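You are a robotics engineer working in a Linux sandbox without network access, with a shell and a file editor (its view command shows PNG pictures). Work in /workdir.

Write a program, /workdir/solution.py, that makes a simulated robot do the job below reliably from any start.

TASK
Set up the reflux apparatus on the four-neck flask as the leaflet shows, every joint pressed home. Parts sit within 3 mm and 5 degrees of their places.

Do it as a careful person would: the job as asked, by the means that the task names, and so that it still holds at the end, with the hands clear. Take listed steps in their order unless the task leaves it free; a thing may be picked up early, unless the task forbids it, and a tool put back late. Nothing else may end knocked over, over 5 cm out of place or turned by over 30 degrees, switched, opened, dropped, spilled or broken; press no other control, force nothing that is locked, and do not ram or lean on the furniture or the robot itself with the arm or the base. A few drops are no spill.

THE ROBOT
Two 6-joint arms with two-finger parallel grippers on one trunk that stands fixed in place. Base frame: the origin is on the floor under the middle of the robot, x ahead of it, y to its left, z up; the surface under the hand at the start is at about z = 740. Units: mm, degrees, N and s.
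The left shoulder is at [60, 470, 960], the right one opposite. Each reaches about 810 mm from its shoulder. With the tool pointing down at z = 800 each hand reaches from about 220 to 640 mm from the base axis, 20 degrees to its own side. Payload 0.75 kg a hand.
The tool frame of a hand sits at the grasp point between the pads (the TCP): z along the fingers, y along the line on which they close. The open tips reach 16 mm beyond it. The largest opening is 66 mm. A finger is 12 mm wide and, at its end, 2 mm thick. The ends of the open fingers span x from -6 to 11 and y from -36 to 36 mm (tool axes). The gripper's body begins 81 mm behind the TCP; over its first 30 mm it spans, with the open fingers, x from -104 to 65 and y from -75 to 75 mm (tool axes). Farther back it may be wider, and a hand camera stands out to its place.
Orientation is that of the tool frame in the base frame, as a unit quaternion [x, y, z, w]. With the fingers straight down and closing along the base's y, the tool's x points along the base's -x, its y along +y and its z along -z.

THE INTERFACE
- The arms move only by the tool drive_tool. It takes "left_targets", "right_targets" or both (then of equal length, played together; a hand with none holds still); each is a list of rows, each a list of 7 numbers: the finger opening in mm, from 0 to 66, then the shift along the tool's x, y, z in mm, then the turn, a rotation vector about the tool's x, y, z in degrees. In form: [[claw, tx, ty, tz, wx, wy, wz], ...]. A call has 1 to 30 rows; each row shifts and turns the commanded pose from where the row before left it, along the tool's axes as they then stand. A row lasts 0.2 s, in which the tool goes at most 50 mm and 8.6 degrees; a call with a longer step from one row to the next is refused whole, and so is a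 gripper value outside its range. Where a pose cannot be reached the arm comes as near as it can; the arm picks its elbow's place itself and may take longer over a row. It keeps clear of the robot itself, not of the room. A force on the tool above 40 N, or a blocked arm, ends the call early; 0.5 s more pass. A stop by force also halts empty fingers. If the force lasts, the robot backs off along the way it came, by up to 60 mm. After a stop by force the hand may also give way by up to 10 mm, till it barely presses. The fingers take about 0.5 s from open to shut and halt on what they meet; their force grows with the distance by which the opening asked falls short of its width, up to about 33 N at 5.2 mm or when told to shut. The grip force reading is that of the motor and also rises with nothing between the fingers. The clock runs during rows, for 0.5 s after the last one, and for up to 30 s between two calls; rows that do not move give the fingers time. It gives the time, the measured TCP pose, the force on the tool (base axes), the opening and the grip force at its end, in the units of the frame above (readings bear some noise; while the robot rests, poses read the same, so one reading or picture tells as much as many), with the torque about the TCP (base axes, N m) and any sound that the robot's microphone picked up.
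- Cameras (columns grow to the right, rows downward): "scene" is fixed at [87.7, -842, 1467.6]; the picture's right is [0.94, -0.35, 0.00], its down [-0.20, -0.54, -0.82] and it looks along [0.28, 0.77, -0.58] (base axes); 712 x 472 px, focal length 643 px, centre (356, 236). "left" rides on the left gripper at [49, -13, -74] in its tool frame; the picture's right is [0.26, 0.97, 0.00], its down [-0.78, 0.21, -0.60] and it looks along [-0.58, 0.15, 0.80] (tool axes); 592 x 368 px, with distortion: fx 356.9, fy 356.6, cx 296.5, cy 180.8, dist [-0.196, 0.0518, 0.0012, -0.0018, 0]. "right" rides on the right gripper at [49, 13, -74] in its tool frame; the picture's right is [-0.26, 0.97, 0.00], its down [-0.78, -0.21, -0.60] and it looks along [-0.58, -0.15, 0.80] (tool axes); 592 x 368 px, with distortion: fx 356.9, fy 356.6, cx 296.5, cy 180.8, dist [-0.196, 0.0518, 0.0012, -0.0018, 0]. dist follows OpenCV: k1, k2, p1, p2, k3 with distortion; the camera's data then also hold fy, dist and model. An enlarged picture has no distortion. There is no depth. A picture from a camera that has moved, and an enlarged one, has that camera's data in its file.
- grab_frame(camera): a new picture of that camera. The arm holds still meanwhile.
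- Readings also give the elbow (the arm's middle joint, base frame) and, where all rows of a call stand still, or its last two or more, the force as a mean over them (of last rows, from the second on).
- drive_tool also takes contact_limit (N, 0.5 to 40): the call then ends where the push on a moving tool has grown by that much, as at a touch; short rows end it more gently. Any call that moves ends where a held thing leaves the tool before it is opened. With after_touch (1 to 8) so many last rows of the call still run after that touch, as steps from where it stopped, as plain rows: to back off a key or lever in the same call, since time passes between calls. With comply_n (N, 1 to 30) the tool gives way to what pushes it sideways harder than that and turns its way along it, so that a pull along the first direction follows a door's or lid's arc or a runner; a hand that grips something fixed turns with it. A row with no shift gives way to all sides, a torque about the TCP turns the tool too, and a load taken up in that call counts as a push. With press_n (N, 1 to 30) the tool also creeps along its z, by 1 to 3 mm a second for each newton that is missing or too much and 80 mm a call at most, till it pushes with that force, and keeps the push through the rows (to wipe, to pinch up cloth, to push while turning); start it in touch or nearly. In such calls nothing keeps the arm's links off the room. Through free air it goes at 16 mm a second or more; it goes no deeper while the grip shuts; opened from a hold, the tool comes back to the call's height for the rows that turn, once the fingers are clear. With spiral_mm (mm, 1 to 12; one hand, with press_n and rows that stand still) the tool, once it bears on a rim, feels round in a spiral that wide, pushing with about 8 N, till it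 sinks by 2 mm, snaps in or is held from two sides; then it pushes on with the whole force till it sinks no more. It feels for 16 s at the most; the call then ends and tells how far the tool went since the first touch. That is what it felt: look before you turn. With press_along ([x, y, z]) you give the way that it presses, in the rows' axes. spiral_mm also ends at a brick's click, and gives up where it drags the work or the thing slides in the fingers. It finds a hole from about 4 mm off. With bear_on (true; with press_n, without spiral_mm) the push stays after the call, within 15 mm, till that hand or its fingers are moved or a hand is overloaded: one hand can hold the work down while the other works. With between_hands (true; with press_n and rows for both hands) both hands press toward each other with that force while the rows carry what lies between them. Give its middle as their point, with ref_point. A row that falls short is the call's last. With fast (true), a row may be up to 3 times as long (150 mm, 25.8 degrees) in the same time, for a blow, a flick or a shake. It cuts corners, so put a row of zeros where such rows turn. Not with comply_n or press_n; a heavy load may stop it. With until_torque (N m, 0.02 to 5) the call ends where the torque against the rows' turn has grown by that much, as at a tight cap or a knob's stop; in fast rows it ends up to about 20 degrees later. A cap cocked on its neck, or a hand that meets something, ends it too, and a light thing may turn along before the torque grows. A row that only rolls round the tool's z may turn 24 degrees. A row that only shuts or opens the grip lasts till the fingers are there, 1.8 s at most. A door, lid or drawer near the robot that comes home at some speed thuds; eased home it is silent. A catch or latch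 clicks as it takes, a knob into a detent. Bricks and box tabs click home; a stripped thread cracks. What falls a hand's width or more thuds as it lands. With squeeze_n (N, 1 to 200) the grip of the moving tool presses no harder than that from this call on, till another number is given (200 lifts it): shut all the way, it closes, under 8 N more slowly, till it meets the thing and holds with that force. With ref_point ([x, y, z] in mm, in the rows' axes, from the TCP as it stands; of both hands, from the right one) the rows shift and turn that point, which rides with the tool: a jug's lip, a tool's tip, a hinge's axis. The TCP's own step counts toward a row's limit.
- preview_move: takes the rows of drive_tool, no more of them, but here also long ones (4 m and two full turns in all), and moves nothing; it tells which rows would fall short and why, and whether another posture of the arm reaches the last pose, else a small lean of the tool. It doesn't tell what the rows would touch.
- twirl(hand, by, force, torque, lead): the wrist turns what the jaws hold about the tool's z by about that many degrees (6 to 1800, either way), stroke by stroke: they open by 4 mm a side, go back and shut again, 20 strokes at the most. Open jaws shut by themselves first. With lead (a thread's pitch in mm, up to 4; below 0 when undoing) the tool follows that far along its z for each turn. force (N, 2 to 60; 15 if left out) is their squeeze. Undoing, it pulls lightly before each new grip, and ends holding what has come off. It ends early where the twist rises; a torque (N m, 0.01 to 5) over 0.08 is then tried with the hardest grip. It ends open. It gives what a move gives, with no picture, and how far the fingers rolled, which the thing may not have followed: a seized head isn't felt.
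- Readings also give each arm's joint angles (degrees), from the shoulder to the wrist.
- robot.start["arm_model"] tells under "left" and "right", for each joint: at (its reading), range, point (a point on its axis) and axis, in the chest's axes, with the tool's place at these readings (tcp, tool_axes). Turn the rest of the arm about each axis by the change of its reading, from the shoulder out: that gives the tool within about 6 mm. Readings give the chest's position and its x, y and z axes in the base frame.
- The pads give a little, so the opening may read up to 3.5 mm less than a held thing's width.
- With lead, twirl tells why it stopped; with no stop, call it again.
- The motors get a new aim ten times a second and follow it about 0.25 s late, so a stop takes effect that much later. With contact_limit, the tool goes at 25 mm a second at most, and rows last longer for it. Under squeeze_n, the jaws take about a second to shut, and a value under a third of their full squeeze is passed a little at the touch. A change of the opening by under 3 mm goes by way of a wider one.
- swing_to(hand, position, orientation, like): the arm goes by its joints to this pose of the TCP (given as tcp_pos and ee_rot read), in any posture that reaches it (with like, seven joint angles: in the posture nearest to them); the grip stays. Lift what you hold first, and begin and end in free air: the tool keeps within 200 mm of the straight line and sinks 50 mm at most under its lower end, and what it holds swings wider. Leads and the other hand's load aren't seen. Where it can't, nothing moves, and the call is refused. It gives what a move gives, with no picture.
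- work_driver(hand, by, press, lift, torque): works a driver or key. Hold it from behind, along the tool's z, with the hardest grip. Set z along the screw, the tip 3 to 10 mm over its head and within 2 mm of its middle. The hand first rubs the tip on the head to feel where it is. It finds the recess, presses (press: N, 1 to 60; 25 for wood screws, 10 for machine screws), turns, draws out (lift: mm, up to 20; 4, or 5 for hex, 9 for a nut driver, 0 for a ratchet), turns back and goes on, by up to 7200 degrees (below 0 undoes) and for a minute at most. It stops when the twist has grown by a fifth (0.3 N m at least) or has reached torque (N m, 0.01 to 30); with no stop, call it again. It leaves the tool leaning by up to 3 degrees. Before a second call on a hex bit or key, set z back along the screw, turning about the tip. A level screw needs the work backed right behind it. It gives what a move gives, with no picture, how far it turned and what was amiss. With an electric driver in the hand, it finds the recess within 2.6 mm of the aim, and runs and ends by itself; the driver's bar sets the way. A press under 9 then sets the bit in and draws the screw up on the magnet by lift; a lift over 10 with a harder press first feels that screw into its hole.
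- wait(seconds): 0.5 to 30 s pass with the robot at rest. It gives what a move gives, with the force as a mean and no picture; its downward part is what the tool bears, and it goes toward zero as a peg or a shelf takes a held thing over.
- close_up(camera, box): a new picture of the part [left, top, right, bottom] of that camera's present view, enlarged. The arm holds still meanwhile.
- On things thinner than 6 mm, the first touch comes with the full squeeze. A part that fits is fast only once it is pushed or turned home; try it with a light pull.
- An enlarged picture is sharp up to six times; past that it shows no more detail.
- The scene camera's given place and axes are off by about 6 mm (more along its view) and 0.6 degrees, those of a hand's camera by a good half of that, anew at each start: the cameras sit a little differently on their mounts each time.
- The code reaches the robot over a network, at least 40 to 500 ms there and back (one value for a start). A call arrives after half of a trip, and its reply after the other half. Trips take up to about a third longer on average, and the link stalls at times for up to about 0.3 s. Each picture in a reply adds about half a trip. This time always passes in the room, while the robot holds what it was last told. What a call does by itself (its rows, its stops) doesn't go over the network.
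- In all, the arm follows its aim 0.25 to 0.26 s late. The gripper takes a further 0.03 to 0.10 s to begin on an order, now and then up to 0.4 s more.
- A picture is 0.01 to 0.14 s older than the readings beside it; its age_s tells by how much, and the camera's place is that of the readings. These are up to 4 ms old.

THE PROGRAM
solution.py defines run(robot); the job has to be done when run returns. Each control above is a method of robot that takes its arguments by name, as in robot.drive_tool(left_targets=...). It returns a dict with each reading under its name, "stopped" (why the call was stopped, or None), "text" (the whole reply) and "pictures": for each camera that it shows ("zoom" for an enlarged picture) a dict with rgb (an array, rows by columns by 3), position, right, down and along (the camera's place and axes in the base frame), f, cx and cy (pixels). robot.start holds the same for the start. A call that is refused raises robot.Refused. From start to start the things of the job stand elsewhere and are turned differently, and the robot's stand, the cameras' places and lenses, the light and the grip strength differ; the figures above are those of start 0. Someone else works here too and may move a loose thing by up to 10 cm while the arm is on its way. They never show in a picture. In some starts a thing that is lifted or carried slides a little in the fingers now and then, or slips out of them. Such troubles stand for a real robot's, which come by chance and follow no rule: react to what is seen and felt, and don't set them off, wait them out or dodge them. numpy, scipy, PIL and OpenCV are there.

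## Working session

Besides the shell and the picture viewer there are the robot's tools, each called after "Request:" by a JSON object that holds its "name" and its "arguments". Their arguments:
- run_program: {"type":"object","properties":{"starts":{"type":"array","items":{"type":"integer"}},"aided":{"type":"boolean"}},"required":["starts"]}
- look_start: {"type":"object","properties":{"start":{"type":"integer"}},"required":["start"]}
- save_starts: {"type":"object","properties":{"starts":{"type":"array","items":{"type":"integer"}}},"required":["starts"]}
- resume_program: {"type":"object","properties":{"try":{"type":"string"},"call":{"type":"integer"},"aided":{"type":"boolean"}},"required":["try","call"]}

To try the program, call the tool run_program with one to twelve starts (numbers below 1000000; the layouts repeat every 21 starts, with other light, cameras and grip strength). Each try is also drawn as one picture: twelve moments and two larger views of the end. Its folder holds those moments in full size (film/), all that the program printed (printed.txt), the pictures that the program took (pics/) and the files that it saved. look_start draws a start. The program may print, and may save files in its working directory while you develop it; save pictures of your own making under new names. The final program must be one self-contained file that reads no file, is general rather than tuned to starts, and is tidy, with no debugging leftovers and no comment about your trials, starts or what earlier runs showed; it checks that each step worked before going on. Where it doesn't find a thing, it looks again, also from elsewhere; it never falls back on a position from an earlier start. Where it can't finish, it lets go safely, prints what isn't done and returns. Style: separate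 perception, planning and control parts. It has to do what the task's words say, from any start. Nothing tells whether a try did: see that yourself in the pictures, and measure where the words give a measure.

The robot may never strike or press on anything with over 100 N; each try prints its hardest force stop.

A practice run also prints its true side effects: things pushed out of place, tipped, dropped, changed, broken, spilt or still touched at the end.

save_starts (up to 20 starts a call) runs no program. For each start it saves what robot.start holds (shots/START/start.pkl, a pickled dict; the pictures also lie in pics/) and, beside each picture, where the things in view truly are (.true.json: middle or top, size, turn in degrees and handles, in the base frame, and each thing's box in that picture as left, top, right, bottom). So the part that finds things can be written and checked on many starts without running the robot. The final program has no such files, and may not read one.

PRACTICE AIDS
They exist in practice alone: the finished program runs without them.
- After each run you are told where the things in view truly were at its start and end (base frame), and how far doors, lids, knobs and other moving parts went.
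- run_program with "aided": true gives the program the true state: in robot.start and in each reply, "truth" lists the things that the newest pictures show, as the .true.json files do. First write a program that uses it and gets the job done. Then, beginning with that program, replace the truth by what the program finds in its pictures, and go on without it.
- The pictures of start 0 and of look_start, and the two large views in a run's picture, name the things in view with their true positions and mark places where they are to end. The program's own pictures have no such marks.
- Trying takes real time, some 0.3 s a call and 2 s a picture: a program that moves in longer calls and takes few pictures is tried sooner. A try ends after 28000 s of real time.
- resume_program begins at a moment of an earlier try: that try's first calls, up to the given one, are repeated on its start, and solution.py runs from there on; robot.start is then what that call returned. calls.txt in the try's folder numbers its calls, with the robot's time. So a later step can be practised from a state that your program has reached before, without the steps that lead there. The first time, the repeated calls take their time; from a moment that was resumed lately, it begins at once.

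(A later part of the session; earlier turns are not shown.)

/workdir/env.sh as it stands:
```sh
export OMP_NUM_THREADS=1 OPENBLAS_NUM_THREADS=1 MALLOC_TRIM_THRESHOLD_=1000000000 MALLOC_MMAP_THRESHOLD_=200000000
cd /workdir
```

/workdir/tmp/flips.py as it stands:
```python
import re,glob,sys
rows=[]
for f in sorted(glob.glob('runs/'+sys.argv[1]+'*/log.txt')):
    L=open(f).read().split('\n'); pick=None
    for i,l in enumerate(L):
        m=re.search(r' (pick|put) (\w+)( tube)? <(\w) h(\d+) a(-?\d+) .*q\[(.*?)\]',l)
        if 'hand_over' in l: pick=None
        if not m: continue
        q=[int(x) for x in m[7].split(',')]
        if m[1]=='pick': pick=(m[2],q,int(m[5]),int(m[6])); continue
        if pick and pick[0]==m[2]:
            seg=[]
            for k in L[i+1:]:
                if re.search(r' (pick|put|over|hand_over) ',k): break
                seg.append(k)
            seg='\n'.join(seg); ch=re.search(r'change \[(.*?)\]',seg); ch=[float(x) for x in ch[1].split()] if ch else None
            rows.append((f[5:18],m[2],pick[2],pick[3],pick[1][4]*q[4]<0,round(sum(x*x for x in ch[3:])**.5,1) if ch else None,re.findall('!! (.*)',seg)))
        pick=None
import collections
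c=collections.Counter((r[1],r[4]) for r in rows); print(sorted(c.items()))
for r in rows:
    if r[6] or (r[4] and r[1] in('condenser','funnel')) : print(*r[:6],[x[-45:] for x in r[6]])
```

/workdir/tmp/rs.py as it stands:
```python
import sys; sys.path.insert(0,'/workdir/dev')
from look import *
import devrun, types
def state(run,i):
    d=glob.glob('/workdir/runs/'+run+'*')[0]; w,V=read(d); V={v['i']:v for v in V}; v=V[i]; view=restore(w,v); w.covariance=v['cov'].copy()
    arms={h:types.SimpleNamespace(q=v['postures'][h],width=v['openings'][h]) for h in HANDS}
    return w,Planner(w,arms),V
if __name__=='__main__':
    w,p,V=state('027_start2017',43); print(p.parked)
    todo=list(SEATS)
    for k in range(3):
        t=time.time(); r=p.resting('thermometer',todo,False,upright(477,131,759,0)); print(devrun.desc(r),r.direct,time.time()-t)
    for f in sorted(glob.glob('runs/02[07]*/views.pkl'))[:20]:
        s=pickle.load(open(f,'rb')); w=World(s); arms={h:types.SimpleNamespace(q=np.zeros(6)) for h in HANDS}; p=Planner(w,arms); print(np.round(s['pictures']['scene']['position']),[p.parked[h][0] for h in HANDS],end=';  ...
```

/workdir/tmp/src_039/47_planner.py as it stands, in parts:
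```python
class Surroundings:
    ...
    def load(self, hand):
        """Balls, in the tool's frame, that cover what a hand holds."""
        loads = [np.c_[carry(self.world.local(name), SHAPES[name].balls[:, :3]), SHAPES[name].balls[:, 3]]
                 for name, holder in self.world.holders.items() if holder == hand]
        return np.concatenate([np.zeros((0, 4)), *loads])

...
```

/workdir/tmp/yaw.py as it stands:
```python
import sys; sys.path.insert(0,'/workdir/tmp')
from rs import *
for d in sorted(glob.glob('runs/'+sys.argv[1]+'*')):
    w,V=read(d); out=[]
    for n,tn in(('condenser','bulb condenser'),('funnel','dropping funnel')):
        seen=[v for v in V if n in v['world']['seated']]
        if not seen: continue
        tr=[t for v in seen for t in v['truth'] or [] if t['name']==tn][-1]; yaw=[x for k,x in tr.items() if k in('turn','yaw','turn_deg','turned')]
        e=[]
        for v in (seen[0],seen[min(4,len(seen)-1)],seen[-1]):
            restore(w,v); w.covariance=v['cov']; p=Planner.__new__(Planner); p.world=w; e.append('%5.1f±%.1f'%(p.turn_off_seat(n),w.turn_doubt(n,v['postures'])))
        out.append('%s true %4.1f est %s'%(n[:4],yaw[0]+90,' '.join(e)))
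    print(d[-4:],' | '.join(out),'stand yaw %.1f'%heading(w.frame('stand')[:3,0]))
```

Request:
{"name": "run_program", "arguments": {"starts": [2169,2170,2171,2172,2173,2174,2175,2176,2177,2178], "aided": true}}

```text
start 2169: the program ran to its end; ended at 674 s after 368 calls; force stops 0; side effects: none; picture: runs/040_start2169/film.png
truly, at the start (base frame, mm): red septum middle [497.0, -33.0, 761.0], turned -34.0 degrees; thermometer adapter middle [480.0, -116.0, 785.0], turned -21.0 degrees; dropping funnel middle [442.0, 227.0, 830.0], turned 76.0 degrees; bulb condenser middle [423.0, 8.0, 834.0], turned -18.0 degrees; yellow thermometer middle [427.0, 313.0, 861.0], turned -96.0 degrees; green stopper middle [536.0, 199.0, 762.0], turned -173.0 degrees; drying tube middle [449.0, -180.0, 783.0], turned 45.0 degrees; glassware holder middle [427.0, 313.0, 782.0], turned -96.0 degrees; glassware holder middle [396.0, -89.0, 759.0], turned -93.0 degrees; clogged cartridge middle [520.0, 530.0, 770.0], turned -90.0 degrees; scrap tray middle [365.0, 545.0, 754.0], turned -90.0 degrees
truly, at the end (base frame, mm): red septum middle [403.0, 100.0, 880.0], turned -10.0 degrees; thermometer adapter middle [450.0, 50.0, 887.0], turned -14.0 degrees; dropping funnel middle [447.0, 178.0, 942.0], turned -91.0 degrees; bulb condenser middle [460.0, 100.0, 961.0], turned -89.0 degrees; yellow thermometer middle [450.0, 52.0, 882.0], turned -33.0 degrees; green stopper middle [450.0, 218.0, 1019.0], turned -178.0 degrees; drying tube middle [450.0, 100.0, 1072.0], turned 62.0 degrees; scrap tray middle [365.0, 545.0, 754.0], turned -90.0 degrees; clamp knob middle [350.0, 680.0, 754.0], turned -90.0 degrees; filter hood middle [500.0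, 640.0, 784.0], turned -90.0 degrees; clogged cartridge middle [520.0, 530.0, 770.0], turned -90.0 degrees; glassware holder middle [427.0, 313.0, 782.0], turned -96.0 degrees; filter base middle [460.0, 780.0, 817.0], turned -90.0 degrees
The adapter is home.
The septum is home.
The condenser is home.
The funnel is home.
The drying tube is home.
The stopper is home.
The thermometer is home.
The apparatus is set up.

start 2170: the program ran to its end; ended at 945 s after 460 calls; force stops 0; side effects: none; picture: runs/040_start2170/film.png
truly, at the start (base frame, mm): red septum middle [303.0, -124.0, 761.0], turned -141.0 degrees; thermometer adapter middle [413.0, -297.0, 769.0], turned 180.0 degrees; dropping funnel middle [613.0, -163.0, 818.0], turned 178.0 degrees; bulb condenser middle [545.0, -121.0, 770.0], turned 140.0 degrees; yellow thermometer middle [435.0, 37.0, 861.0], turned -91.0 degrees; green stopper middle [370.0, -308.0, 762.0], turned -23.0 degrees; drying tube middle [613.0, -69.0, 783.0], turned 36.0 degrees; glassware holder middle [435.0, 37.0, 782.0], turned -91.0 degrees; scrap tray middle [365.0, 245.0, 754.0], turned -90.0 degrees; clogged cartridge middle [520.0, 230.0, 770.0], turned -90.0 degrees; clamp knob middle [350.0, 380.0, 754.0], turned -90.0 degrees; filter hood middle [500.0, 340.0, 784.0], turned -90.0 degrees; glassware holder middle [430.0, -400.0, 759.0], turned -90.0 degrees
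truly, at the end (base frame, mm): red septum middle [403.0, -200.0, 880.0], turned -126.0 degrees; thermometer adapter middle [450.0, -250.0, 887.0], turned 154.0 degrees; dropping funnel middle [446.0, -122.0, 942.0], turned -90.0 degrees; bulb condenser middle [460.0, -200.0, 961.0], turned -87.0 degrees; yellow thermometer middle [450.0, -248.0, 882.0], turned -129.0 degrees; green stopper middle [450.0, -82.0, 1019.0], turned -96.0 degrees; drying tube middle [450.0, -200.0, 1072.0], turned 23.0 degrees; pressure plate middle [350.0, 590.0, 751.0], turned -90.0 degrees; clamp knob middle [350.0, 380.0, 754.0], turned -90.0 degrees; filter base middle [460.0, 480.0, 817.0], turned -90.0 degrees; filter hood middle [500.0, 340.0, 784.0], turned -90.0 degrees; scrap tray middle [365.0, 245.0, 754.0], turned -90.0 degrees; leaflet middle [689.0, 480.0, 873.0], turned -90.0 degrees
The adapter is home.
The septum is home.
Going over it again: things near the condenser may have moved.
The condenser is home.
The funnel is home.
The drying tube is home.
The stopper is home.
The thermometer is home.
The apparatus is set up.

start 2171: the program ran to its end; ended at 683 s after 366 calls; force stops 0; side effects: none; picture: runs/040_start2171/film.png
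truly, at the start (base frame, mm): red septum middle [313.0, -222.0, 761.0], turned 22.0 degrees; thermometer adapter middle [483.0, -264.0, 769.0], turned 41.0 degrees; dropping funnel middle [372.0, 120.0, 830.0], turned -140.0 degrees; bulb condenser middle [311.0, 69.0, 850.0], turned 96.0 degrees; yellow thermometer middle [434.0, 63.0, 861.0], turned -77.0 degrees; green stopper middle [444.0, -211.0, 774.0], turned 167.0 degrees; drying tube middle [459.0, -68.0, 783.0], turned -23.0 degrees; glassware holder middle [434.0, 63.0, 782.0], turned -77.0 degrees; scrap tray middle [315.0, 295.0, 754.0], turned -90.0 degrees; clogged cartridge middle [470.0, 280.0, 770.0], turned -90.0 degrees; filter hood middle [450.0, 390.0, 784.0], turned -90.0 degrees; glassware holder middle [380.0, -350.0, 759.0], turned -90.0 degrees
truly, at the end (base frame, mm): red septum middle [353.0, -150.0, 880.0], turned 62.0 degrees; thermometer adapter middle [400.0, -200.0, 887.0], turned 48.0 degrees; dropping funnel middle [397.0, -72.0, 942.0], turned -88.0 degrees; bulb condenser middle [410.0, -150.0, 961.0], turned -90.0 degrees; yellow thermometer middle [400.0, -198.0, 882.0], turned -103.0 degrees; green stopper middle [400.0, -32.0, 1019.0], turned 144.0 degrees; drying tube middle [400.0, -150.0, 1072.0], turned -36.0 degrees; filter base middle [410.0, 530.0, 817.0], turned -90.0 degrees; clamp knob middle [300.0, 430.0, 754.0], turned -90.0 degrees; filter hood middle [450.0, 390.0, 784.0], turned -90.0 degrees; pressure plate middle [300.0, 640.0, 751.0], turned -90.0 degrees; scrap tray middle [315.0, 295.0, 754.0], turned -90.0 degrees; red gasket middle [300.0, -910.0, 769.0], turned -90.0 degrees; leaflet middle [639.0, 530.0, 873.0], turned -90.0 degrees; clogged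 cartridge middle [470.0, 280.0, 770.0], turned -90.0 degrees; white liner middle [415.0, -790.0, 785.0], turned -90.0 degrees
The adapter is home.
The septum is home.
The condenser is home.
The funnel is home.
The drying tube is home.
The stopper is home.
The thermometer is home.
The apparatus is set up.

start 2172: the program ran to its end; ended at 598 s after 360 calls; force stops 0; side effects: none; picture: runs/040_start2172/film.png
truly, at the start (base frame, mm): red septum middle [352.0, 18.0, 761.0], turned 93.0 degrees; thermometer adapter middle [398.0, -134.0, 785.0], turned -31.0 degrees; dropping funnel middle [585.0, 300.0, 830.0], turned -76.0 degrees; bulb condenser middle [332.0, -62.0, 834.0], turned 137.0 degrees; yellow thermometer middle [528.0, 244.0, 861.0], turned -95.0 degrees; green stopper middle [445.0, 88.0, 762.0], turned 79.0 degrees; drying tube middle [419.0, -276.0, 783.0], turned 129.0 degrees; pressure plate middle [350.0, 790.0, 751.0], turned -90.0 degrees; glassware holder middle [438.0, -164.0, 759.0], turned -92.0 degrees; filter base middle [460.0, 680.0, 817.0], turned -90.0 degrees; clamp knob middle [350.0, 580.0, 754.0], turned -90.0 degrees; filter hood middle [500.0, 540.0, 784.0], turned -90.0 degrees
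truly, at the end (base frame, mm): red septum middle [403.0, 0.0, 880.0], turned 72.0 degrees; thermometer adapter middle [450.0, -50.0, 887.0], turned -43.0 degrees; dropping funnel middle [446.0, 79.0, 942.0], turned -89.0 degrees; bulb condenser middle [460.0, 0.0, 961.0], turned -89.0 degrees; yellow thermometer middle [450.0, -48.0, 882.0], turned -149.0 degrees; green stopper middle [450.0, 118.0, 1019.0], turned 107.0 degrees; drying tube middle [450.0, 0.0, 1072.0], turned 95.0 degrees; clamp knob middle [350.0, 580.0, 754.0], turned -90.0 degrees; liner lid middle [375.0, -640.0, 747.0], turned -90.0 degrees; white liner middle [465.0, -640.0, 785.0], turned -90.0 degrees; filter base middle [460.0, 680.0, 817.0], turned -90.0 degrees; red gasket middle [350.0, -760.0, 769.0], turned -90.0 degrees; filter hood middle [500.0, 540.0, 784.0], turned -90.0 degrees; scrap tray middle [365.0, 445.0, 754.0], turned -90.0 degrees; parts board middle [415.0, -760.0, 755.0], turned -90.0 degrees; reactor head middle [460.0, -760.0, 781.0], turned -90.0 degrees
The adapter is home.
The septum is home.
The condenser is home.
The funnel is home.
The drying tube is home.
The stopper is home.
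The thermometer is home.
The apparatus is set up.

start 2173: the program ran to its end; ended at 829 s after 433 calls; force stops 0; side effects: none; picture: runs/040_start2173/film.png
truly, at the start (base frame, mm): red septum middle [317.0, -368.0, 761.0], turned 67.0 degrees; thermometer adapter middle [409.0, -83.0, 769.0], turned -137.0 degrees; dropping funnel middle [539.0, -256.0, 842.0], turned 81.0 degrees; bulb condenser middle [367.0, -230.0, 834.0], turned -154.0 degrees; yellow thermometer middle [477.0, 15.0, 861.0], turned -90.0 degrees; green stopper middle [469.0, -314.0, 762.0], turned -16.0 degrees; drying tube middle [547.0, -97.0, 783.0], turned 52.0 degrees; glassware holder middle [477.0, 15.0, 782.0], turned -90.0 degrees; scrap tray middle [365.0, 245.0, 754.0], turned -90.0 degrees; glassware holder middle [397.0, -422.0, 759.0], turned -89.0 degrees; clogged cartridge middle [520.0, 230.0, 770.0], turned -90.0 degrees
truly, at the end (base frame, mm): red septum middle [403.0, -200.0, 880.0], turned 146.0 degrees; thermometer adapter middle [450.0, -250.0, 887.0], turned 170.0 degrees; dropping funnel middle [446.0, -122.0, 942.0], turned -90.0 degrees; bulb condenser middle [460.0, -200.0, 961.0], turned -88.0 degrees; yellow thermometer middle [450.0, -248.0, 882.0], turned -114.0 degrees; green stopper middle [450.0, -82.0, 1019.0], turned -101.0 degrees; drying tube middle [450.0, -200.0, 1072.0], turned 33.0 degrees; pressure plate middle [350.0, 590.0, 751.0], turned -90.0 degrees; filter base middle [460.0, 480.0, 817.0], turned -90.0 degrees; clamp knob middle [350.0, 380.0, 754.0], turned -90.0 degrees; filter hood middle [500.0, 340.0, 784.0], turned -90.0 degrees; scrap tray middle [365.0, 245.0, 754.0], turned -90.0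 degrees; leaflet middle [689.0, 480.0, 873.0], turned -90.0 degrees
The adapter is home.
The septum is home.
The condenser is home.
The funnel is home.
The drying tube is home.
The stopper is home.
The thermometer is home.
The apparatus is set up.

start 2174: the program ran to its end; ended at 545 s after 340 calls; force stops 0; side effects: none; picture: runs/040_start2174/film.png
truly, at the start (base frame, mm): red septum middle [319.0, -197.0, 761.0], turned -96.0 degrees; thermometer adapter middle [296.0, -390.0, 751.0], turned -2.0 degrees; dropping funnel middle [317.0, -10.0, 830.0], turned 106.0 degrees; bulb condenser middle [591.0, 161.0, 834.0], turned -108.0 degrees; yellow thermometer middle [394.0, 126.0, 861.0], turned -106.0 degrees; green stopper middle [476.0, -14.0, 762.0], turned 151.0 degrees; drying tube middle [360.0, -124.0, 783.0], turned -145.0 degrees; glassware holder middle [394.0, 126.0, 782.0], turned -106.0 degrees; glassware holder middle [388.0, -314.0, 759.0], turned -92.0 degrees; scrap tray middle [365.0, 345.0, 754.0], turned -90.0 degrees; leaflet middle [674.0, -158.0, 873.0], turned -91.0 degrees
truly, at the end (base frame, mm): red septum middle [403.0, -100.0, 880.0], turned -71.0 degrees; thermometer adapter middle [450.0, -150.0, 887.0], turned 29.0 degrees; dropping funnel middle [446.0, -22.0, 942.0], turned -90.0 degrees; bulb condenser middle [460.0, -100.0, 961.0], turned -90.0 degrees; yellow thermometer middle [450.0, -148.0, 882.0], turned -158.0 degrees; green stopper middle [450.0, 18.0, 1019.0], turned 136.0 degrees; drying tube middle [450.0, -100.0, 1072.0], turned -109.0 degrees; clamp knob middle [350.0, 480.0, 754.0], turned -90.0 degrees; filter base middle [460.0, 580.0, 817.0], turned -90.0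 degrees; filter hood middle [500.0, 440.0, 784.0], turned -90.0 degrees; scrap tray middle [365.0, 345.0, 754.0], turned -90.0 degrees; pressure plate middle [350.0, 690.0, 751.0], turned -90.0 degrees; clogged cartridge middle [520.0, 330.0, 770.0], turned -90.0 degrees; glassware holder middle [388.0, -314.0, 759.0], turned -92.0 degrees; leaflet middle [689.0, 580.0, 873.0], turned -90.0 degrees
The adapter is home.
The septum is home.
The condenser is home.
The funnel is home.
The drying tube is home.
The stopper is home.
The thermometer is home.
The apparatus is set up.

start 2175: the program ran to its end; ended at 685 s after 347 calls; force stops 0; side effects: none; picture: runs/040_start2175/film.png
truly, at the start (base frame, mm): red septum middle [455.0, -51.0, 761.0], turned -32.0 degrees; thermometer adapter middle [541.0, -24.0, 769.0], turned -14.0 degrees; dropping funnel middle [327.0, -90.0, 830.0], turned -71.0 degrees; bulb condenser middle [324.0, 123.0, 834.0], turned -117.0 degrees; yellow thermometer middle [435.0, 74.0, 861.0], turned -78.0 degrees; green stopper middle [401.0, -39.0, 762.0], turned 96.0 degrees; drying tube middle [407.0, -277.0, 783.0], turned -30.0 degrees; pressure plate middle [350.0, 640.0, 751.0], turned -90.0 degrees; filter base middle [460.0, 530.0, 817.0], turned -90.0 degrees; clamp knob middle [350.0, 430.0, 754.0], turned -90.0 degrees; filter hood middle [500.0, 390.0, 784.0], turned -90.0 degrees; leaflet middle [689.0, 530.0, 873.0], turned -90.0 degrees; glassware holder middle [430.0, -350.0, 759.0], turned -90.0 degrees
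truly, at the end (base frame, mm): red septum middle [403.0, -150.0, 880.0], turned -72.0 degrees; thermometer adapter middle [450.0, -200.0, 887.0], turned -61.0 degrees; dropping funnel middle [446.0, -72.0, 942.0], turned -90.0 degrees; bulb condenser middle [460.0, -150.0, 961.0], turned -89.0 degrees; yellow thermometer middle [450.0, -198.0, 882.0], turned -116.0 degrees; green stopper middle [450.0, -32.0, 1019.0], turned 114.0 degrees; drying tube middle [450.0, -150.0, 1072.0], turned -79.0 degrees; clamp knob middle [350.0, 430.0, 754.0], turned -90.0 degrees; filter base middle [460.0, 530.0, 817.0], turned -90.0 degrees; pressure plate middle [350.0, 640.0, 751.0], turned -90.0 degrees; filter hood middle [500.0, 390.0, 784.0], turned -90.0 degrees; glassware holder middle [430.0, -350.0, 759.0], turned -90.0 degrees; scrap tray middle [365.0, 295.0, 754.0], turned -90.0 degrees; liner lid middle [375.0, -790.0, 747.0], turned -90.0 degrees; clogged cartridge middle [520.0, 280.0, 770.0], turned -90.0 degrees; white liner middle [465.0, -790.0, 785.0], turned -90.0 degrees
The adapter is home.
The septum is home.
The condenser is home.
The funnel is home.
The drying tube is home.
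The stopper is home.
The thermometer is home.
The apparatus is set up.

start 2176: the program ran to its end; ended at 766 s after 362 calls; force stops 0; side effects: none; picture: runs/040_start2176/film.png
truly, at the start (base frame, mm): red septum middle [281.0, -120.0, 761.0], turned -165.0 degrees; thermometer adapter middle [466.0, -129.0, 781.0], turned 148.0 degrees; dropping funnel middle [395.0, 86.0, 830.0], turned 147.0 degrees; bulb condenser middle [512.0, 148.0, 834.0], turned -148.0 degrees; green stopper middle [277.0, -370.0, 762.0], turned -85.0 degrees; drying tube middle [511.0, -301.0, 754.0], turned 145.0 degrees; filter base middle [410.0, 580.0, 817.0], turned -90.0 degrees; pressure plate middle [300.0, 690.0, 751.0], turned -90.0 degrees; glassware holder middle [373.0, -238.0, 759.0], turned -104.0 degrees; clamp knob middle [300.0, 480.0, 754.0], turned -90.0 degrees; filter hood middle [450.0, 440.0, 784.0], turned -90.0 degrees; leaflet middle [639.0, 580.0, 873.0], turned -90.0 degrees; leaflet middle [639.0, -182.0, 873.0], turned -91.0 degrees; glassware holder middle [364.0, 152.0, 782.0], turned -101.0 degrees
truly, at the end (base frame, mm): red septum middle [353.0, -100.0, 880.0], turned -141.0 degrees; thermometer adapter middle [400.0, -150.0, 887.0], turned 167.0 degrees; dropping funnel middle [397.0, -22.0, 942.0], turned -91.0 degrees; bulb condenser middle [410.0, -100.0, 961.0], turned -92.0 degrees; yellow thermometer middle [400.0, -148.0, 882.0], turned -166.0 degrees; green stopper middle [400.0, 18.0, 1019.0], turned -166.0 degrees; drying tube middle [400.0, -100.0, 1072.0], turned -56.0 degrees; clamp knob middle [300.0, 480.0, 754.0], turned -90.0 degrees; filter base middle [410.0, 580.0, 817.0], turned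 -90.0 degrees; filter hood middle [450.0, 440.0, 784.0], turned -90.0 degrees; scrap tray middle [315.0, 345.0, 754.0], turned -90.0 degrees; white liner middle [415.0, -740.0, 785.0], turned -90.0 degrees; clogged cartridge middle [470.0, 330.0, 770.0], turned -90.0 degrees; liner lid middle [325.0, -740.0, 747.0], turned -90.0 degrees; leaflet middle [639.0, 580.0, 873.0], turned -90.0 degrees; glassware holder middle [373.0, -238.0, 759.0], turned -104.0 degrees
The adapter is home.
The septum is home.
The condenser is home.
The funnel is home.
The drying tube is home.
The stopper is home.
The thermometer is home.
The apparatus is set up.

start 2177: the program ran to its end; ended at 1014 s after 530 calls; force stops 0; side effects: none; picture: runs/040_start2177/film.png
truly, at the start (base frame, mm): red septum middle [401.0, -337.0, 761.0], turned -90.0 degrees; thermometer adapter middle [477.0, -145.0, 769.0], turned -61.0 degrees; dropping funnel middle [282.0, 77.0, 830.0], turned 93.0 degrees; bulb condenser middle [405.0, -210.0, 780.0], turned -18.0 degrees; yellow thermometer middle [395.0, 195.0, 861.0], turned -101.0 degrees; green stopper middle [456.0, -218.0, 778.0], turned 124.0 degrees; drying tube middle [234.0, -290.0, 754.0], turned 95.0 degrees; glassware holder middle [399.0, -258.0, 759.0], turned -89.0 degrees; leaflet middle [646.0, -174.0, 873.0], turned -91.0 degrees; glassware holder middle [395.0, 195.0, 782.0], turned -101.0 degrees
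truly, at the end (base frame, mm): red septum middle [353.0, -50.0, 880.0], turned -19.0 degrees; thermometer adapter middle [400.0, -100.0, 887.0], turned -84.0 degrees; dropping funnel middle [397.0, 28.0, 942.0], turned -88.0 degrees; bulb condenser middle [410.0, -50.0, 961.0], turned -89.0 degrees; yellow thermometer middle [400.0, -98.0, 882.0], turned -163.0 degrees; green stopper middle [400.0, 68.0, 1019.0], turned -173.0 degrees; drying tube middle [400.0, -50.0, 1072.0], turned -23.0 degrees; clamp knob middle [300.0, 530.0, 754.0], turned -90.0 degrees; filter hood middle [450.0, 490.0, 784.0], turned -90.0 degrees; filter base middle [410.0, 630.0, 817.0], turned -90.0 degrees; scrap tray middle [315.0, 395.0, 754.0], turned -90.0 degrees; clogged cartridge middle [470.0, 380.0, 770.0], turned -90.0 degrees; pressure plate middle [300.0, 740.0, 751.0], turned -90.0 degrees; leaflet middle [639.0, 630.0, 873.0], turned -90.0 degrees; glassware holder middle [399.0, -258.0, 759.0], turned -89.0 degrees
Going over it again: the adapter did not snap home.
Going over it again: the adapter did not snap home.
Going over it again: the adapter did not snap home.
The adapter is home.
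The septum is home.
The condenser faces the wrong way.
The condenser is home.
The funnel is home.
The drying tube is home.
The stopper is home.
The thermometer is home.
The apparatus is set up.

start 2178: the program ran to its end; ended at 729 s after 401 calls; force stops 0; side effects: none; picture: runs/040_start2178/film.png
truly, at the start (base frame, mm): red septum middle [298.0, -205.0, 761.0], turned -34.0 degrees; thermometer adapter middle [306.0, 55.0, 769.0], turned 53.0 degrees; dropping funnel middle [563.0, 365.0, 830.0], turned -162.0 degrees; bulb condenser middle [316.0, 202.0, 834.0], turned -148.0 degrees; yellow thermometer middle [544.0, 303.0, 861.0], turned -97.0 degrees; green stopper middle [451.0, 5.0, 762.0], turned 144.0 degrees; drying tube middle [459.0, 219.0, 754.0], turned 2.0 degrees; white liner middle [465.0, -540.0, 785.0], turned -90.0 degrees; liner lid middle [375.0, -540.0, 747.0], turned -90.0 degrees; red gasket middle [350.0, -660.0, 769.0], turned -90.0 degrees; reactor head middle [460.0, -660.0, 781.0], turned -90.0 degrees; parts board middle [415.0, -660.0, 755.0], turned -90.0 degrees; glassware holder middle [544.0, 303.0, 782.0], turned -97.0 degrees
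truly, at the end (base frame, mm): red septum middle [403.0, 100.0, 880.0], turned -21.0 degrees; thermometer adapter middle [450.0, 50.0, 887.0], turned 17.0 degrees; dropping funnel middle [446.0, 178.0, 942.0], turned -90.0 degrees; bulb condenser middle [460.0, 100.0, 961.0], turned -88.0 degrees; yellow thermometer middle [450.0, 52.0, 882.0], turned -29.0 degrees; green stopper middle [450.0, 218.0, 1019.0], turned -172.0 degrees; drying tube middle [450.0, 100.0, 1072.0], turned -75.0 degrees; scrap tray middle [365.0, 545.0, 754.0], turned -90.0 degrees; clamp knob middle [350.0, 680.0, 754.0], turned -90.0 degrees; filter hood middle [500.0, 640.0, 784.0], turned -90.0 degrees; clogged cartridge middle [520.0, 530.0, 770.0], turned -90.0 degrees; filter base middle [460.0, 780.0, 817.0], turned -90.0 degrees; glassware holder middle [544.0, 303.0, 782.0], turned -97.0 degrees
The adapter is home.
The septum is home.
The condenser is home.
The funnel is home.
The drying tube is home.
The stopper is home.
Going over it again: the thermometer caught on its way in.
The thermometer is home.
The apparatus is set up.
```

```bash
cd /workdir && . ./env.sh; tail -3 tmp/e.log; python3 tmp/flips.py '040_'; grep -n "" runs/040_start2177/log.txt | sed -n 1,110p | cut -c1-260
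```

```text
24001 5907 0.348 held 0.86 seated 0.93 inverted 0.86 recall 0.923 median 1.12 p90 3.02 false/pic 3.01
27000 6848 0.331 held 0.85 seated 0.94 inverted 0.86 recall 0.924 median 1.07 p90 2.96 false/pic 3.02
30001 7629 0.312 held 0.84 seated 0.94 inverted 0.86 recall 0.924 median 1.04 p90 2.87 false/pic 2.66
[(('adapter', False), 11), (('condenser', False), 10), (('drying', False), 12), (('funnel', False), 10), (('septum', False), 9), (('stopper', False), 10), (('thermometer', False), 10)]
040_start2177 adapter 44 -20 False 0.5 ['the adapter did not snap home']
040_start2178 thermometer 161 -70 False 1.2 ['the thermometer caught on its way in']
1:   0    0   0  survey
2:   7   15   2    look_at [(6, 'left')]
3:   9   18   2    look_at [(7, 'left')]
4:  11   24   2    look_at [(8, 'left')]
5:  13   27   2    look_at [(9, 'left')]
6:  17   39   3    look_at [(10, 'right')]
7:  19   41   3    look_at [(11, 'right')]
8:  21   45   3    look_at [(12, 'right')]
9:  23   48   3    look_at [(13, 'right')]
10:  25   56   4   take_stock v8,9,10,11,12,13
11:  25   56  12    lacks [] sept[-1, 0, 0] adap[0, -1, 0] funn[2, 1, 0] cond[0, 0, 0] ther[2, 0, -1] stop[0, 0, 0] dryi[0, 0, 0] gauge [2. 0. 1.]
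12:  25   56  12   find adapter,septum,condenser,funnel,drying tube,stopper,thermometer,holder,rack,leaflet v8,9,10,11,12,13
13:  27   68  13     look_at [(14, 'right')]
14:  30   74  14     look_at [(16, 'right')]
15:  32   79  15     look_at [(17, 'right')]
16:  33   79  17    sept[-1, -1, 0] adap[0, -1, 0] funn[2, 1, 0] cond[0, 0, 0] ther[2, 0, -1] stop[0, 0, 0] dryi[0, 0, -1] gauge [2. 0. 1.]
17:  33   79  17   sept[-1, -1, 0] adap[0, -1, 0] funn[2, 1, 0] cond[0, 0, 0] ther[2, 0, -1] stop[0, 0, 0] dryi[0, 0, -1] gauge [2. 0. 1.]
18:  37   85  18   over v19,20,21
19:  37   85  29   in_the_way None
20:  37   85  30  pick adapter <r h44 a-20 o50 m19.1 stan [479, -146, 741] q[31, 46, 74, 22, 60, 81]>
21:  41  108  30     track adapter True v22 3/2/0 66:0.88; adap[0, 0, 0] gauge [ 2. -0.  1.]
22:  43  111  31     track adapter True v23 3/2/0 47:0.91; adap[-1, 0, 0] gauge [ 2. -0.  1.]
23:  48  119  31    close [ 4.5 -2.6 51.1] [ 4.6 -2.7 50.2] [ 4.8 -2.9 50. ]
24:  48  119  31    width 23.0 of 24.0
25:  51  121  31    track adapter True v24,25 3/1/0 49:0.83; 2/2/0 27:0.59; adap[0, -1, 1] gauge [ 2. -0.  1.]
26:  51  121  31  put adapter <r h43 a-22 o50 m8.5 stan [402, -87, 861] q[30, 29, 91, 49, 64, 43]>
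27:  54  126  32     track adapter True v26,27 3/2/0 49:0.85; 0/0/1 0:0.50; adap[0, -1, 0] gauge [ 2. -0.  0.]
28:  56  132  33     look_at [(28, 'left')]
29:  56  132  33     track adapter True v26,27,28 3/2/0 49:0.85; 0/0/1 0:0.50; 3/2/0 79:0.78; adap[0, 0, 0] gauge [ 2. -0.  1.]
30:  58  135  33     look_at [(29, 'left')]
31:  58  135  34     track adapter True v26,27,28,29 3/2/0 48:0.82; 0/0/1 0:0.50; 3/2/0 79:0.78; 3/1/0 95:0.87; adap[0, 0, 0] gauge [ 2. -0.  1.]
32:  58  135  34    aim sd 0.64 change [ 0.1 -0.3  0.7 -0.2  0.4  0.2]
33:  77  158  34   descend 38:-0.2/1.7 33:0.3/1.1 30:-0.5/0.4 28:1.4/1.4 25:-0.5/0.3 23:-0.7/1.4 21:1.0/0.3 18:1.1/0.8 13:0.8/0.4 9:0.4/0.4 4:0.5/0.5 2:0.4/0.6 0:1.5/0.5 -2:1.9/0.3 -3:3.4/0.3 -4:4.8/0.3 -6:6.1/0.4 -8:7.6/0.5 -9:9.0/0.7 F [ 3. -1. -1.] [-10. -1
34:  80  163  34   !! the adapter did not snap home
35:  85  173  36   over v30,31,32 adap 0.6/0.5
36:  85  173  47   in_the_way None
37:  85  173  51  press adapter <r h44 a-20 o50 m19.3 stan [402, -86, 861] q[44, 29, 78, 8, 68, -38]>
38:  89  197  52     track adapter True v33 2/2/0 70:0.85; adap[1, -1, 0] gauge [ 2. -0.  0.]
39:  91  201  52     track adapter True v34 3/3/0 59:0.90; adap[1, -1, -1] gauge [ 2. -0.  0.]
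40:  97  209  52    close [ 0.   5.2 51.1] [-0.3  6.  51.7] [ 0.   6.2 52. ]
41:  97  209  52    width 23.0 of 24.0
42: 105  219  52   descend 2:-0.9/0.9 0:0.5/0.8 -2:1.9/0.5 -3:3.4/0.3 -4:4.9/0.4 -6:6.3/0.6 -8:7.7/0.6 -9:9.1/0.7 F [ 0. -0. -1.] [-2. -7. 14.]
43: 108  223  52   !! the adapter did not snap home
44: 112  227  54   over v35,36,37 adap 0.6/0.4
45: 112  227  58  press adapter <r h44 a-40 o50 m19.2 stan [403, -86, 861] q[58, 22, 95, -33, 50, -56]>
46: 116  240  59     track adapter False v38 3/3/0 84:0.36; adap[1, 0, 0] gauge [ 2. -0.  0.]
47: 117  240  59     track adapter True v38,39 3/3/0 84:0.63; 2/2/0 86:0.91; adap[1, 0, 0] gauge [ 2. -0.  0.]
48: 119  244  60     track adapter True v40 2/2/0 77:0.71; adap[1, 0, 0] gauge [ 2. -0.  0.]
49: 123  251  60    close [-5.9  3.4 48.9] [-5.5  3.2 48.7] [-5.1  2.9 48.4]
50: 123  251  60    width 22.9 of 24.0
51: 131  260  60   descend 2:-0.7/0.3 0:0.7/0.3 -2:2.1/0.5 -3:3.7/0.9 -4:5.1/1.0 -6:6.5/1.2 -8:8.1/1.4 -9:9.5/1.5 F [ 1.  0. -0.] [ -8. -13.  11.]
52: 134  264  60   !! the adapter did not snap home
53: 138  268  61   over v41,42,43 adap 0.7/0.8
54: 138  268  65  pick adapter <r h44 a-40 o50 m19.0 stan [403, -87, 861] q[27, 26, 113, 92, 55, 44]>
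55: 143  285  66     track adapter True v44 2/2/0 86:0.78; adap[0, 1, -1] gauge [ 2. -0.  0.]
56: 145  289  66     track adapter True v45 2/2/0 77:0.85; adap[0, 0, -1] gauge [ 2. -0.  0.]
57: 149  295  66    close [ 1.8 -6.6 48.9] [ 1.4 -6.6 49.4] [ 2.3 -7.  48.5]
58: 149  295  66    width 22.2 of 24.0
59: 150  298  66   # drive_tool None ['heard: pop']
60: 152  298  67    track adapter True v46,47 3/2/0 50:0.90; 1/1/0 0:0.50; adap[0, 1, 0] gauge [ 2. -0.  0.]
61: 152  298  67  put adapter <r h43 a-40 o49 m8.1 stan [403, -87, 861] q[39, 15, 128, 137, 29, 47]>
62: 155  303  68     track adapter True v48,49 3/2/0 49:0.89; 1/1/0 0:0.50; adap[0, 0, -1] gauge [ 2. -0.  0.]
63: 157  309  68     look_at [(50, 'left')]
64: 157  309  69     track adapter True v48,49,50 3/2/0 50:0.89; 1/1/0 0:0.50; 3/2/0 87:0.84; adap[0, 1, -1] gauge [ 2. -0.  0.]
65: 160  318  69     look_at [(51, 'left')]
66: 160  318  70     track adapter True v48,49,50,51 3/2/0 50:0.87; 1/1/0 0:0.50; 3/2/0 87:0.76; 3/2/0 75:0.80; adap[0, 1, 0] gauge [ 2. -0.  0.]
67: 160  318  70    aim sd 0.55 change [ 0.1  0.1 -0.1 -0.3 -0.1 -0. ]
68: 174  335  70    # drive_tool None ['heard: snap']
69: 174  335  70   descend 38:-1.1/1.3 33:-0.3/0.7 30:0.4/0.3 28:-0.8/1.1 25:0.3/1.2 23:0.3/1.6 20:0.4/1.3 18:0.7/1.2 13:1.6/1.1 9:0.6/1.1 4:1.1/0.7 2:0.7/0.5 0:0.9/1.0 -2:1.7/0.5 F [-3.  2. -0.] [-6. -7.  6.]
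70: 184  357  72   over v52,53,54 adap 0.0/0.0
71: 184  357  73  pick septum <r h40 a0 o51 m18.2 stan [402, -337, 740] q[22, 22, 119, 0, 37, -66]>
72: 188  367  73     track septum True v55 3/3/0 57:0.88; sept[-1, 0, 0] gauge [ 2. -0.  0.]
73: 190  370  74     track septum True v56 3/3/0 61:0.92; sept[-1, 0, 0] gauge [ 2. -0.  1.]
74: 195  378  74    close [-1.5  2.6 46.5] [-0.7  2.4 46.1] [-0.7  2.7 46.1]
75: 195  378  74    width 24.3 of 25.2
76: 198  380  74    track septum True v57,58 3/3/0 45:0.76; 3/3/0 26:0.78; sept[-2, 0, 0] gauge [ 2. -0.  1.]
77: 198  380  74  put septum <r h40 a-1 o51 m8.5 stan [365, -50, 861] q[67, 26, 89, -31, 55, -67]>
78: 202  389  75     track septum True v59,60 3/3/0 46:0.82; 2/1/0 49:0.81; sept[0, 1, 0] gauge [ 3. -0.  0.]
79: 204  395  76     look_at [(61, 'left')]
80: 204  395  76     track septum True v59,60,61 3/3/0 46:0.82; 2/1/0 49:0.86; 1/1/0 56:0.76; sept[0, 0, 0] gauge [ 2. -0.  0.]
81: 204  395  76    aim sd 0.41 change [-0.2  0.   0.3 -0.  -0.1 -0. ]
82: 218  412  76    # drive_tool None ['heard: snap']
83: 218  412  76   descend 38:-0.1/2.4 33:0.0/0.2 30:-1.4/2.4 28:0.2/0.1 25:1.8/1.1 23:2.5/0.9 21:3.6/1.7 18:1.8/0.9 13:1.1/0.7 9:2.2/0.6 4:2.5/0.7 2:1.4/0.9 0:1.6/1.1 -2:2.5/0.9 F [-4.  3. -0.] [-4. -9.  4.]
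84: 226  425  78   over v62,63,64 adap 0.4/0.0 sept 0.0/0.0
85: 226  425  89  pick condenser <r h171 a-50 o49 m24.4 stan [393, -121, 752] q[12, 41, 93, 34, 78, -77]>
86: 230  446  89     track condenser True v65 7/7/0 240:0.75; cond[0, 0, 1] gauge [ 3. -0.  0.]
87: 232  449  90     track condenser True v66 7/7/0 224:0.71; cond[0, 1, 1] gauge [3. 0. 0.]
88: 236  455  90    close [ -1.9   7.  175.7] [ -2.3   7.6 175.6] [ -2.3   7.2 175.3]
89: 236  455  90    width 22.4 of 22.8
90: 239  457  92    track condenser True v67,68 7/3/0 115:0.73; 2/1/0 115:0.65; cond[0, 0, 0] gauge [2. 0. 0.]
91: 239  457  95  hand_over condenser <r h170 a-49 o36 m8.4 stan [384, 3, 979] q[32, -3, 121, 77, 62, -12]> <l h100 a55 o47 m8.3 stan [384, 3, 979] q[-78, 35, 66, 63, 71, -19]>
92: 243  472  96    track condenser True v69,70 7/3/1 115:0.78; 0/0/0 1:0.55; cond[1, 0, 1] gauge [3. 0. 0.]
93: 246  480  97     track condenser True v71 3/1/0 114:0.86; cond[1, 0, 0] gauge [3. 0. 0.]
94: 248  483  97     track condenser True v72 5/1/0 128:0.92; cond[0, 0, 1] gauge [ 3. -0.  0.]
95: 252  490  97    close [ -1.   -3.9 104.5] [ -1.1  -2.7 104.9] [ -0.8  -2.6 104.9]
96: 252  490  97    width 32.6 of 34.0
97: 257  494  98    track condenser True v73,74 4/1/0 59:0.86; 3/3/0 59:0.87; cond[0, 0, 0] gauge [ 3. -0.  0.]
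98: 257  494  98  put condenser <l h100 a56 o60 m8.5 stan [403, -50, 866] q[-67, 36, 71, 55, 54, -92]>
99: 261  506  99     track condenser True v75,76 4/0/0 60:0.74; 7/7/0 245:0.81; cond[0, 0, 0] gauge [ 3. -0.  0.]
100: 264  513  99     look_at [(77, 'right')]
101: 264  513 102     track condenser True v75,76,77 4/0/0 64:0.75; 7/6/0 244:0.76; 4/1/1 116:0.71; cond[0, 0, 0] gauge [ 3. -0.  0.]
102: 264  513 102    aim sd 0.52 change [ 1.   1.3  1.   1.  -0.7 -1. ]
103: 280  535 103    # drive_tool None ['heard: snap']
104: 280  535 103   descend 44:-6.5/2.8 39:0.4/0.4 36:-0.2/1.0 33:3.0/0.4 31:-1.2/1.0 29:0.1/0.9 26:0.3/1.1 24:-0.0/0.6 19:0.4/1.2 14:0.1/1.6 9:1.7/1.0 4:0.7/1.0 2:2.2/1.2 0:3.5/1.4 -2:5.1/1.8 -3:5.6/1.4 F [-2.  6.  4.] [-2. -1.  1.]
105: 290  557 105    look_at [(81, 'right')]
106: 290  557 105   over v78,79,80 adap 0.3/0.0 sept 0.1/0.0 cond 0.1/0.1
107: 290  557 115   in_the_way None
108: 290  557 121  pick condenser <r h96 a-55 o60 m19.7 stan [403, -50, 866] q[33, 32, 79, 57, 71, 77]>
109: 293  577 121     track condenser True v82 3/3/0 96:0.81; cond[1, 0, 0] gauge [3. 0. 0.]
110: 295  580 122     track condenser True v83 6/5/1 146:0.86; cond[1, 0, 0] gauge [3. 0. 0.]
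```

```bash
cd /workdir && . ./env.sh && cat tmp/evq.py | head -30; time python3 tmp/evq.py nets/e.pkl 0.25 0.18; python3 tmp/yaw.py '040_'
```

```text
import sys; sys.path.insert(0,'/workdir/dev')
from train import *
from pack import pack
V=load(['runs/036_start210[035]','runs/036_start2123','runs/035_start2115'])[::4]
P=pickle.load(open(sys.argv[1],'rb'))
print('full',evaluate(P,V),flush=True)
for s in sys.argv[2:]:
    t,Q=pack(P,float(s)); print(s,len(t),evaluate(Q,V),flush=True)
full held 0.84 seated 0.94 inverted 0.86 recall 0.924 median 1.04 p90 2.87 false/pic 2.66
0.25 399320 held 0.83 seated 0.94 inverted 0.86 recall 0.925 median 1.06 p90 2.96 false/pic 19.31
0.18 433845 held 0.82 seated 0.93 inverted 0.86 recall 0.918 median 1.06 p90 3.01 false/pic 60.72
2169 cond true  1.0 est  -0.3±3.0   1.4±0.8   0.3±0.2 | funn true -1.0 est  -0.1±3.0  -0.6±0.8  -0.4±0.5 stand yaw 0.0
2170 cond true  3.0 est   1.2±3.0   2.1±0.6   2.0±0.3 | funn true  0.0 est   1.4±3.0   0.7±0.9   1.0±0.5 stand yaw 0.1
2171 cond true  0.0 est   0.0±3.0  -0.1±0.6  -0.1±0.2 | funn true  2.0 est   0.4±3.0   1.0±0.8   1.0±0.4 stand yaw -0.2
2172 cond true  1.0 est  -0.2±3.0   0.3±0.6   0.5±0.3 | funn true  1.0 est   1.1±3.0   0.4±0.8   0.7±0.4 stand yaw 0.0
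2173 cond true  2.0 est   0.4±3.0   0.9±0.5   0.8±0.3 | funn true  0.0 est   0.4±3.0   0.7±1.0   0.4±0.6 stand yaw -0.1
2174 cond true  0.0 est  -0.2±3.0  -0.4±0.6  -0.3±0.3 | funn true  0.0 est   1.5±3.0   0.8±0.8   1.0±0.5 stand yaw -0.0
2175 cond true  1.0 est   1.3±3.0   0.1±0.6   0.3±0.2 | funn true  0.0 est   1.1±3.0  -0.3±0.9  -0.6±0.3 stand yaw 0.3
2176 cond true -2.0 est  -0.3±3.0  -1.9±0.6  -1.7±0.2 | funn true -1.0 est  -1.1±3.0  -1.9±0.9  -1.7±0.3 stand yaw 0.3
2177 cond true  1.0 est  -3.7±3.0   0.2±3.0   0.5±0.3 | funn true  2.0 est  -0.3±3.0   0.2±0.9   0.3±0.6 stand yaw -0.4
2178 cond true  2.0 est   0.0±3.0   1.7±0.7   1.1±0.2 | funn true  0.0 est  -0.5±3.0   0.8±0.9   0.2±0.5 stand yaw -0.1/workdir/dev/pack.py:7: RuntimeWarning: divide by zero encountered in divide
  A+=[np.clip(np.round(W/s),-127,127).astype('i1').reshape(k,k,-1,W.shape[1]),np.array([s,P[n+'b']],'f2')]
/workdir/dev/pack.py:7: RuntimeWarning: invalid value encountered in divide
  A+=[np.clip(np.round(W/s),-127,127).astype('i1').reshape(k,k,-1,W.shape[1]),np.array([s,P[n+'b']],'f2')]
/workdir/dev/pack.py:7: RuntimeWarning: invalid value encountered in cast
  A+=[np.clip(np.round(W/s),-127,127).astype('i1').reshape(k,k,-1,W.shape[1]),np.array([s,P[n+'b']],'f2')]

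real	0m22.019s
user	0m21.131s
sys	0m0.676s
```

```bash
cd /workdir && . ./env.sh && cat dev/pack.py; cat src/32_marks.py | head -75; head -c 700 src/95_network.py; python3 - <<'E'
import pickle,numpy as np
P=pickle.load(open('nets/e.pkl','rb'))
for k,v in P.items():
    if hasattr(v,'shape') and v.ndim==2:
        s=v.std(0); print(k,v.shape,'min std %.2g med %.2g'%(s.min(),np.median(s)),(s<1e-3*np.median(s)).sum(), 'max/std %.1f'%(np.abs(v).max(0)/np.maximum(s,1e-12)).max())
E
```

```text
"""nets/x.pkl -> src/95_network.py"""
import sys,pickle,io,lzma,base64,numpy as np
def pack(P,step):
    order=['stem','enc00']+[n for l in(1,2,3) for n in(f'down{l}',f'enc{l}0',f'enc{l}1')]+[n for l in(2,1,0) for n in(f'up{l}',f'dec{l}')]+['hid','out']; A=[]
    for n in order:
        W=P[n]; k=3 if n[:3] in('ste','enc','dec') else 1; s=(np.sqrt((W*W).mean(0))*step*{'stem':.15,'out':.15,'hid':.2,'enc00':.4,'dec0':.4,'up0':.4,'down1':.4}.get(n,.7 if n[3:4]=='1' or n=='up1' else 1)).astype('f2')
        A+=[np.clip(np.round(W/s),-127,127).astype('i1').reshape(k,k,-1,W.shape[1]),np.array([s,P[n+'b']],'f2')]
    f=io.BytesIO(); np.savez(f,*A); t=base64.b85encode(lzma.compress(f.getvalue(),filters=[dict(id=lzma.FILTER_LZMA2,preset=9|lzma.PRESET_EXTREME,lc=0,lp=0,pb=0)])).decode()
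    return t,{**P,**{n:(a*b[0].astype('f4')).reshape(P[n].shape) for n,a,b in zip(order,A[::2],A[1::2])}}
if __name__=='__main__':
    t,_=pack(pickle.load(open(sys.argv[1],'rb')),float(sys.argv[2])); print(len(t))
    open('/workdir/src/95_network.py','w').write('# '+'-'*74+"\n# The weights of MarkFinder's network, layer by layer\n# "+'-'*74+'\nNETWORK = """\n'+'\n'.join(t[i:i+120] for i in range(0,len(t),120))+'\n"""\n')
# --------------------------------------------------------------------------
# Perception: marks
# --------------------------------------------------------------------------
class MarkFinder:
    """A small convolutional network that gives each label's likelihood in each cell of 4 x 4 pixels."""

    LEVELS = (1.0, 0.62, 0.38, 0.24)    # reductions at which a picture is searched
    COARSEST, FINEST = 0.55, 1.6        # pixels for each mm, between which marks are found

    def __init__(self):
        packed = np.load(io.BytesIO(lzma.decompress(base64.b85decode(''.join(NETWORK.split())))))
        arrays = [packed[name] for name in packed.files]
        self.layers = [(weights * scales.astype('f4'), bias.astype('f4'))
                       for weights, (scales, bias) in zip(arrays[::2], arrays[1::2])]

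    def _likelihoods(self, rgb):
        layers = iter(self.layers)

        def convolve(x):
            weights, bias = next(layers)
            size = len(weights)
            padded = np.pad(x, [(size // 2, size // 2)] * 2 + [(0, 0)])
            return bias + sum(padded[i:i + x.shape[0], j:j + x.shape[1]] @ weights[i, j]
                              for i in range(size) for j in range(size))

        def layer(x):
            return convolve(np.maximum(x, 0))

        def fold(x, k):
            rows, columns = x.shape[0] // k, x.shape[1] // k
            return x.reshape(rows, k, columns, -1).swapaxes(1, 2).reshape(rows, columns, -1)

        def unfold(x):
            return x.reshape(*x.shape[:2], 2, -1).swapaxes(1, 2).reshape(2 * x.shape[0], 2 * x.shape[1], -1)

        rgb = np.pad(rgb, [(0, -rgb.shape[0] % 32), (0, -rgb.shape[1] % 32), (0, 0)], constant_values=100)
        x = convolve(fold(0.35 * (np.sqrt(rgb.astype('f4')) - 10), 4))
        x, finer = x + layer(x), []
        for _ in range(3):
            finer.append(x)
            x = layer(fold(x, 2))
            x = x + layer(x)
            x = x + layer(x)
        while finer:
            x = finer.pop() + unfold(layer(x))
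            x = x + layer(x)
        return 1 / (1 + np.exp(-np.clip(layer(layer(x)), -20, 20)))

    def find(self, picture):
        found, near = [], np.arange(-2, 3)
        for level in self.LEVELS:
            chance = self._likelihoods(cv2.resize(picture.rgb, None, fx=level, fy=level, interpolation=cv2.INTER_AREA))
            row, column, label = np.nonzero((chance > 0.2) & (chance == cv2.dilate(chance, np.ones((3, 3), 'u1'))))
            around = np.pad(chance, [(2, 2), (2, 2), (0, 0)])[
                row[:, None, None] + 2 + near[:, None], column[:, None, None] + 2 + near, label[:, None, None]] ** 2
            cells = np.c_[column, row] + np.c_[around.sum(1) @ near, around.sum(2) @ near] / around.sum((1, 2))[:, None]
            rays = picture.rays((cells + 0.5) * 4 / level)
            found.append(np.c_[label, rays, chance[row, column, label], np.full(len(label), level)])
        found = np.concatenate(found)
        return Marks(found[:, 0].astype(int), found[:, 1:3], found[:, 3], found[:, 4], picture.focal[0])


@dataclass
class Marks:
    """The marks that were found in one picture."""
    labels: np.ndarray
    rays: np.ndarray
    scores: np.ndarray
    levels: np.ndarray
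    focal: float

    def of(self, shape):
        """Those marks that may belong to a thing."""
        own = np.isin(self.labels, shape.mark_labels)
        return Marks(self.labels[own], self.rays[own], self.scores[own], self.levels[own], self.focal)
# --------------------------------------------------------------------------
# The weights of MarkFinder's network, layer by layer
# --------------------------------------------------------------------------
NETWORK = """
{Wp48S^xk9=GL@E0stWa8~^|S5YJf5;d6=a{r~_d6MLVZZvYY`2V6h$a1_cLw9ygV-BI;idliFPkFR0eLP5I2CiCE|7RJ5W`QM)ZhM?GWc>b4%bksUDpPMpf
yO^fS;mMRwc7M#X_P8&5cqfyUCLH>x7Im{#T<`RHTAEbgE7iD>cPE?DtJ+IKc{V|{6T)+OBiPHm58JWK>-EFu=xFFlYU)8i4d%k%v$r$K7IRjXs728e!{kur
Xf02&FU*85`l=5bzZtZUX(_tHvY-hN3=Iok(6cGe0UeT@H1ymA{J5~|Ei-wQej~JFC~lew)p$V5b?)frmozbFbDR;O!;|#W_~Qab`7s&%g|gN=SD<=(u-9vf
Q(ky%s!C$AiM--=ol_H&Ag8xcg6&G4Tc3+?hKz~qN-^I2j1zC~3n~6co_dppoKWZs^GjvgJVD`tbgikq3qww7e5f{eO~HdIQcNY=YEagqNODO_IZ3cSstem (432, 40) min std 0.021 med 0.047 0 max/std 6.1
enc00 (360, 40) min std 0.037 med 0.054 0 max/std 11.1
down1 (160, 64) min std 0.059 med 0.074 0 max/std 5.8
enc10 (576, 64) min std 0.037 med 0.045 0 max/std 7.2
enc11 (576, 64) min std 0.037 med 0.048 0 max/std 8.3
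down2 (256, 80) min std 0.042 med 0.052 0 max/std 5.5
enc20 (720, 80) min std 0.03 med 0.036 0 max/std 9.6
enc21 (720, 80) min std 0.031 med 0.039 0 max/std 10.0
down3 (320, 80) min std 3.3e-06 med 0.041 15 max/std 5.9
enc30 (720, 80) min std 1.7e-06 med 0.033 15 max/std 18.3
enc31 (720, 80) min std 1.3e-06 med 0.034 15 max/std 22.7
up2 (80, 320) min std 0.048 med 0.077 0 max/std 6.3
dec2 (720, 80) min std 0.031 med 0.042 0 max/std 8.4
up1 (80, 256) min std 0.061 med 0.095 0 max/std 5.2
dec1 (576, 64) min std 0.039 med 0.049 0 max/std 10.7
up0 (64, 160) min std 0.061 med 0.12 0 max/std 4.6
dec0 (360, 40) min std 0.044 med 0.058 0 max/std 13.0
hid (40, 112) min std 1.4e-07 med 0.012 34 max/std 6.4
out (112, 48) min std 0.73 med 1 0 max/std 6.0
```

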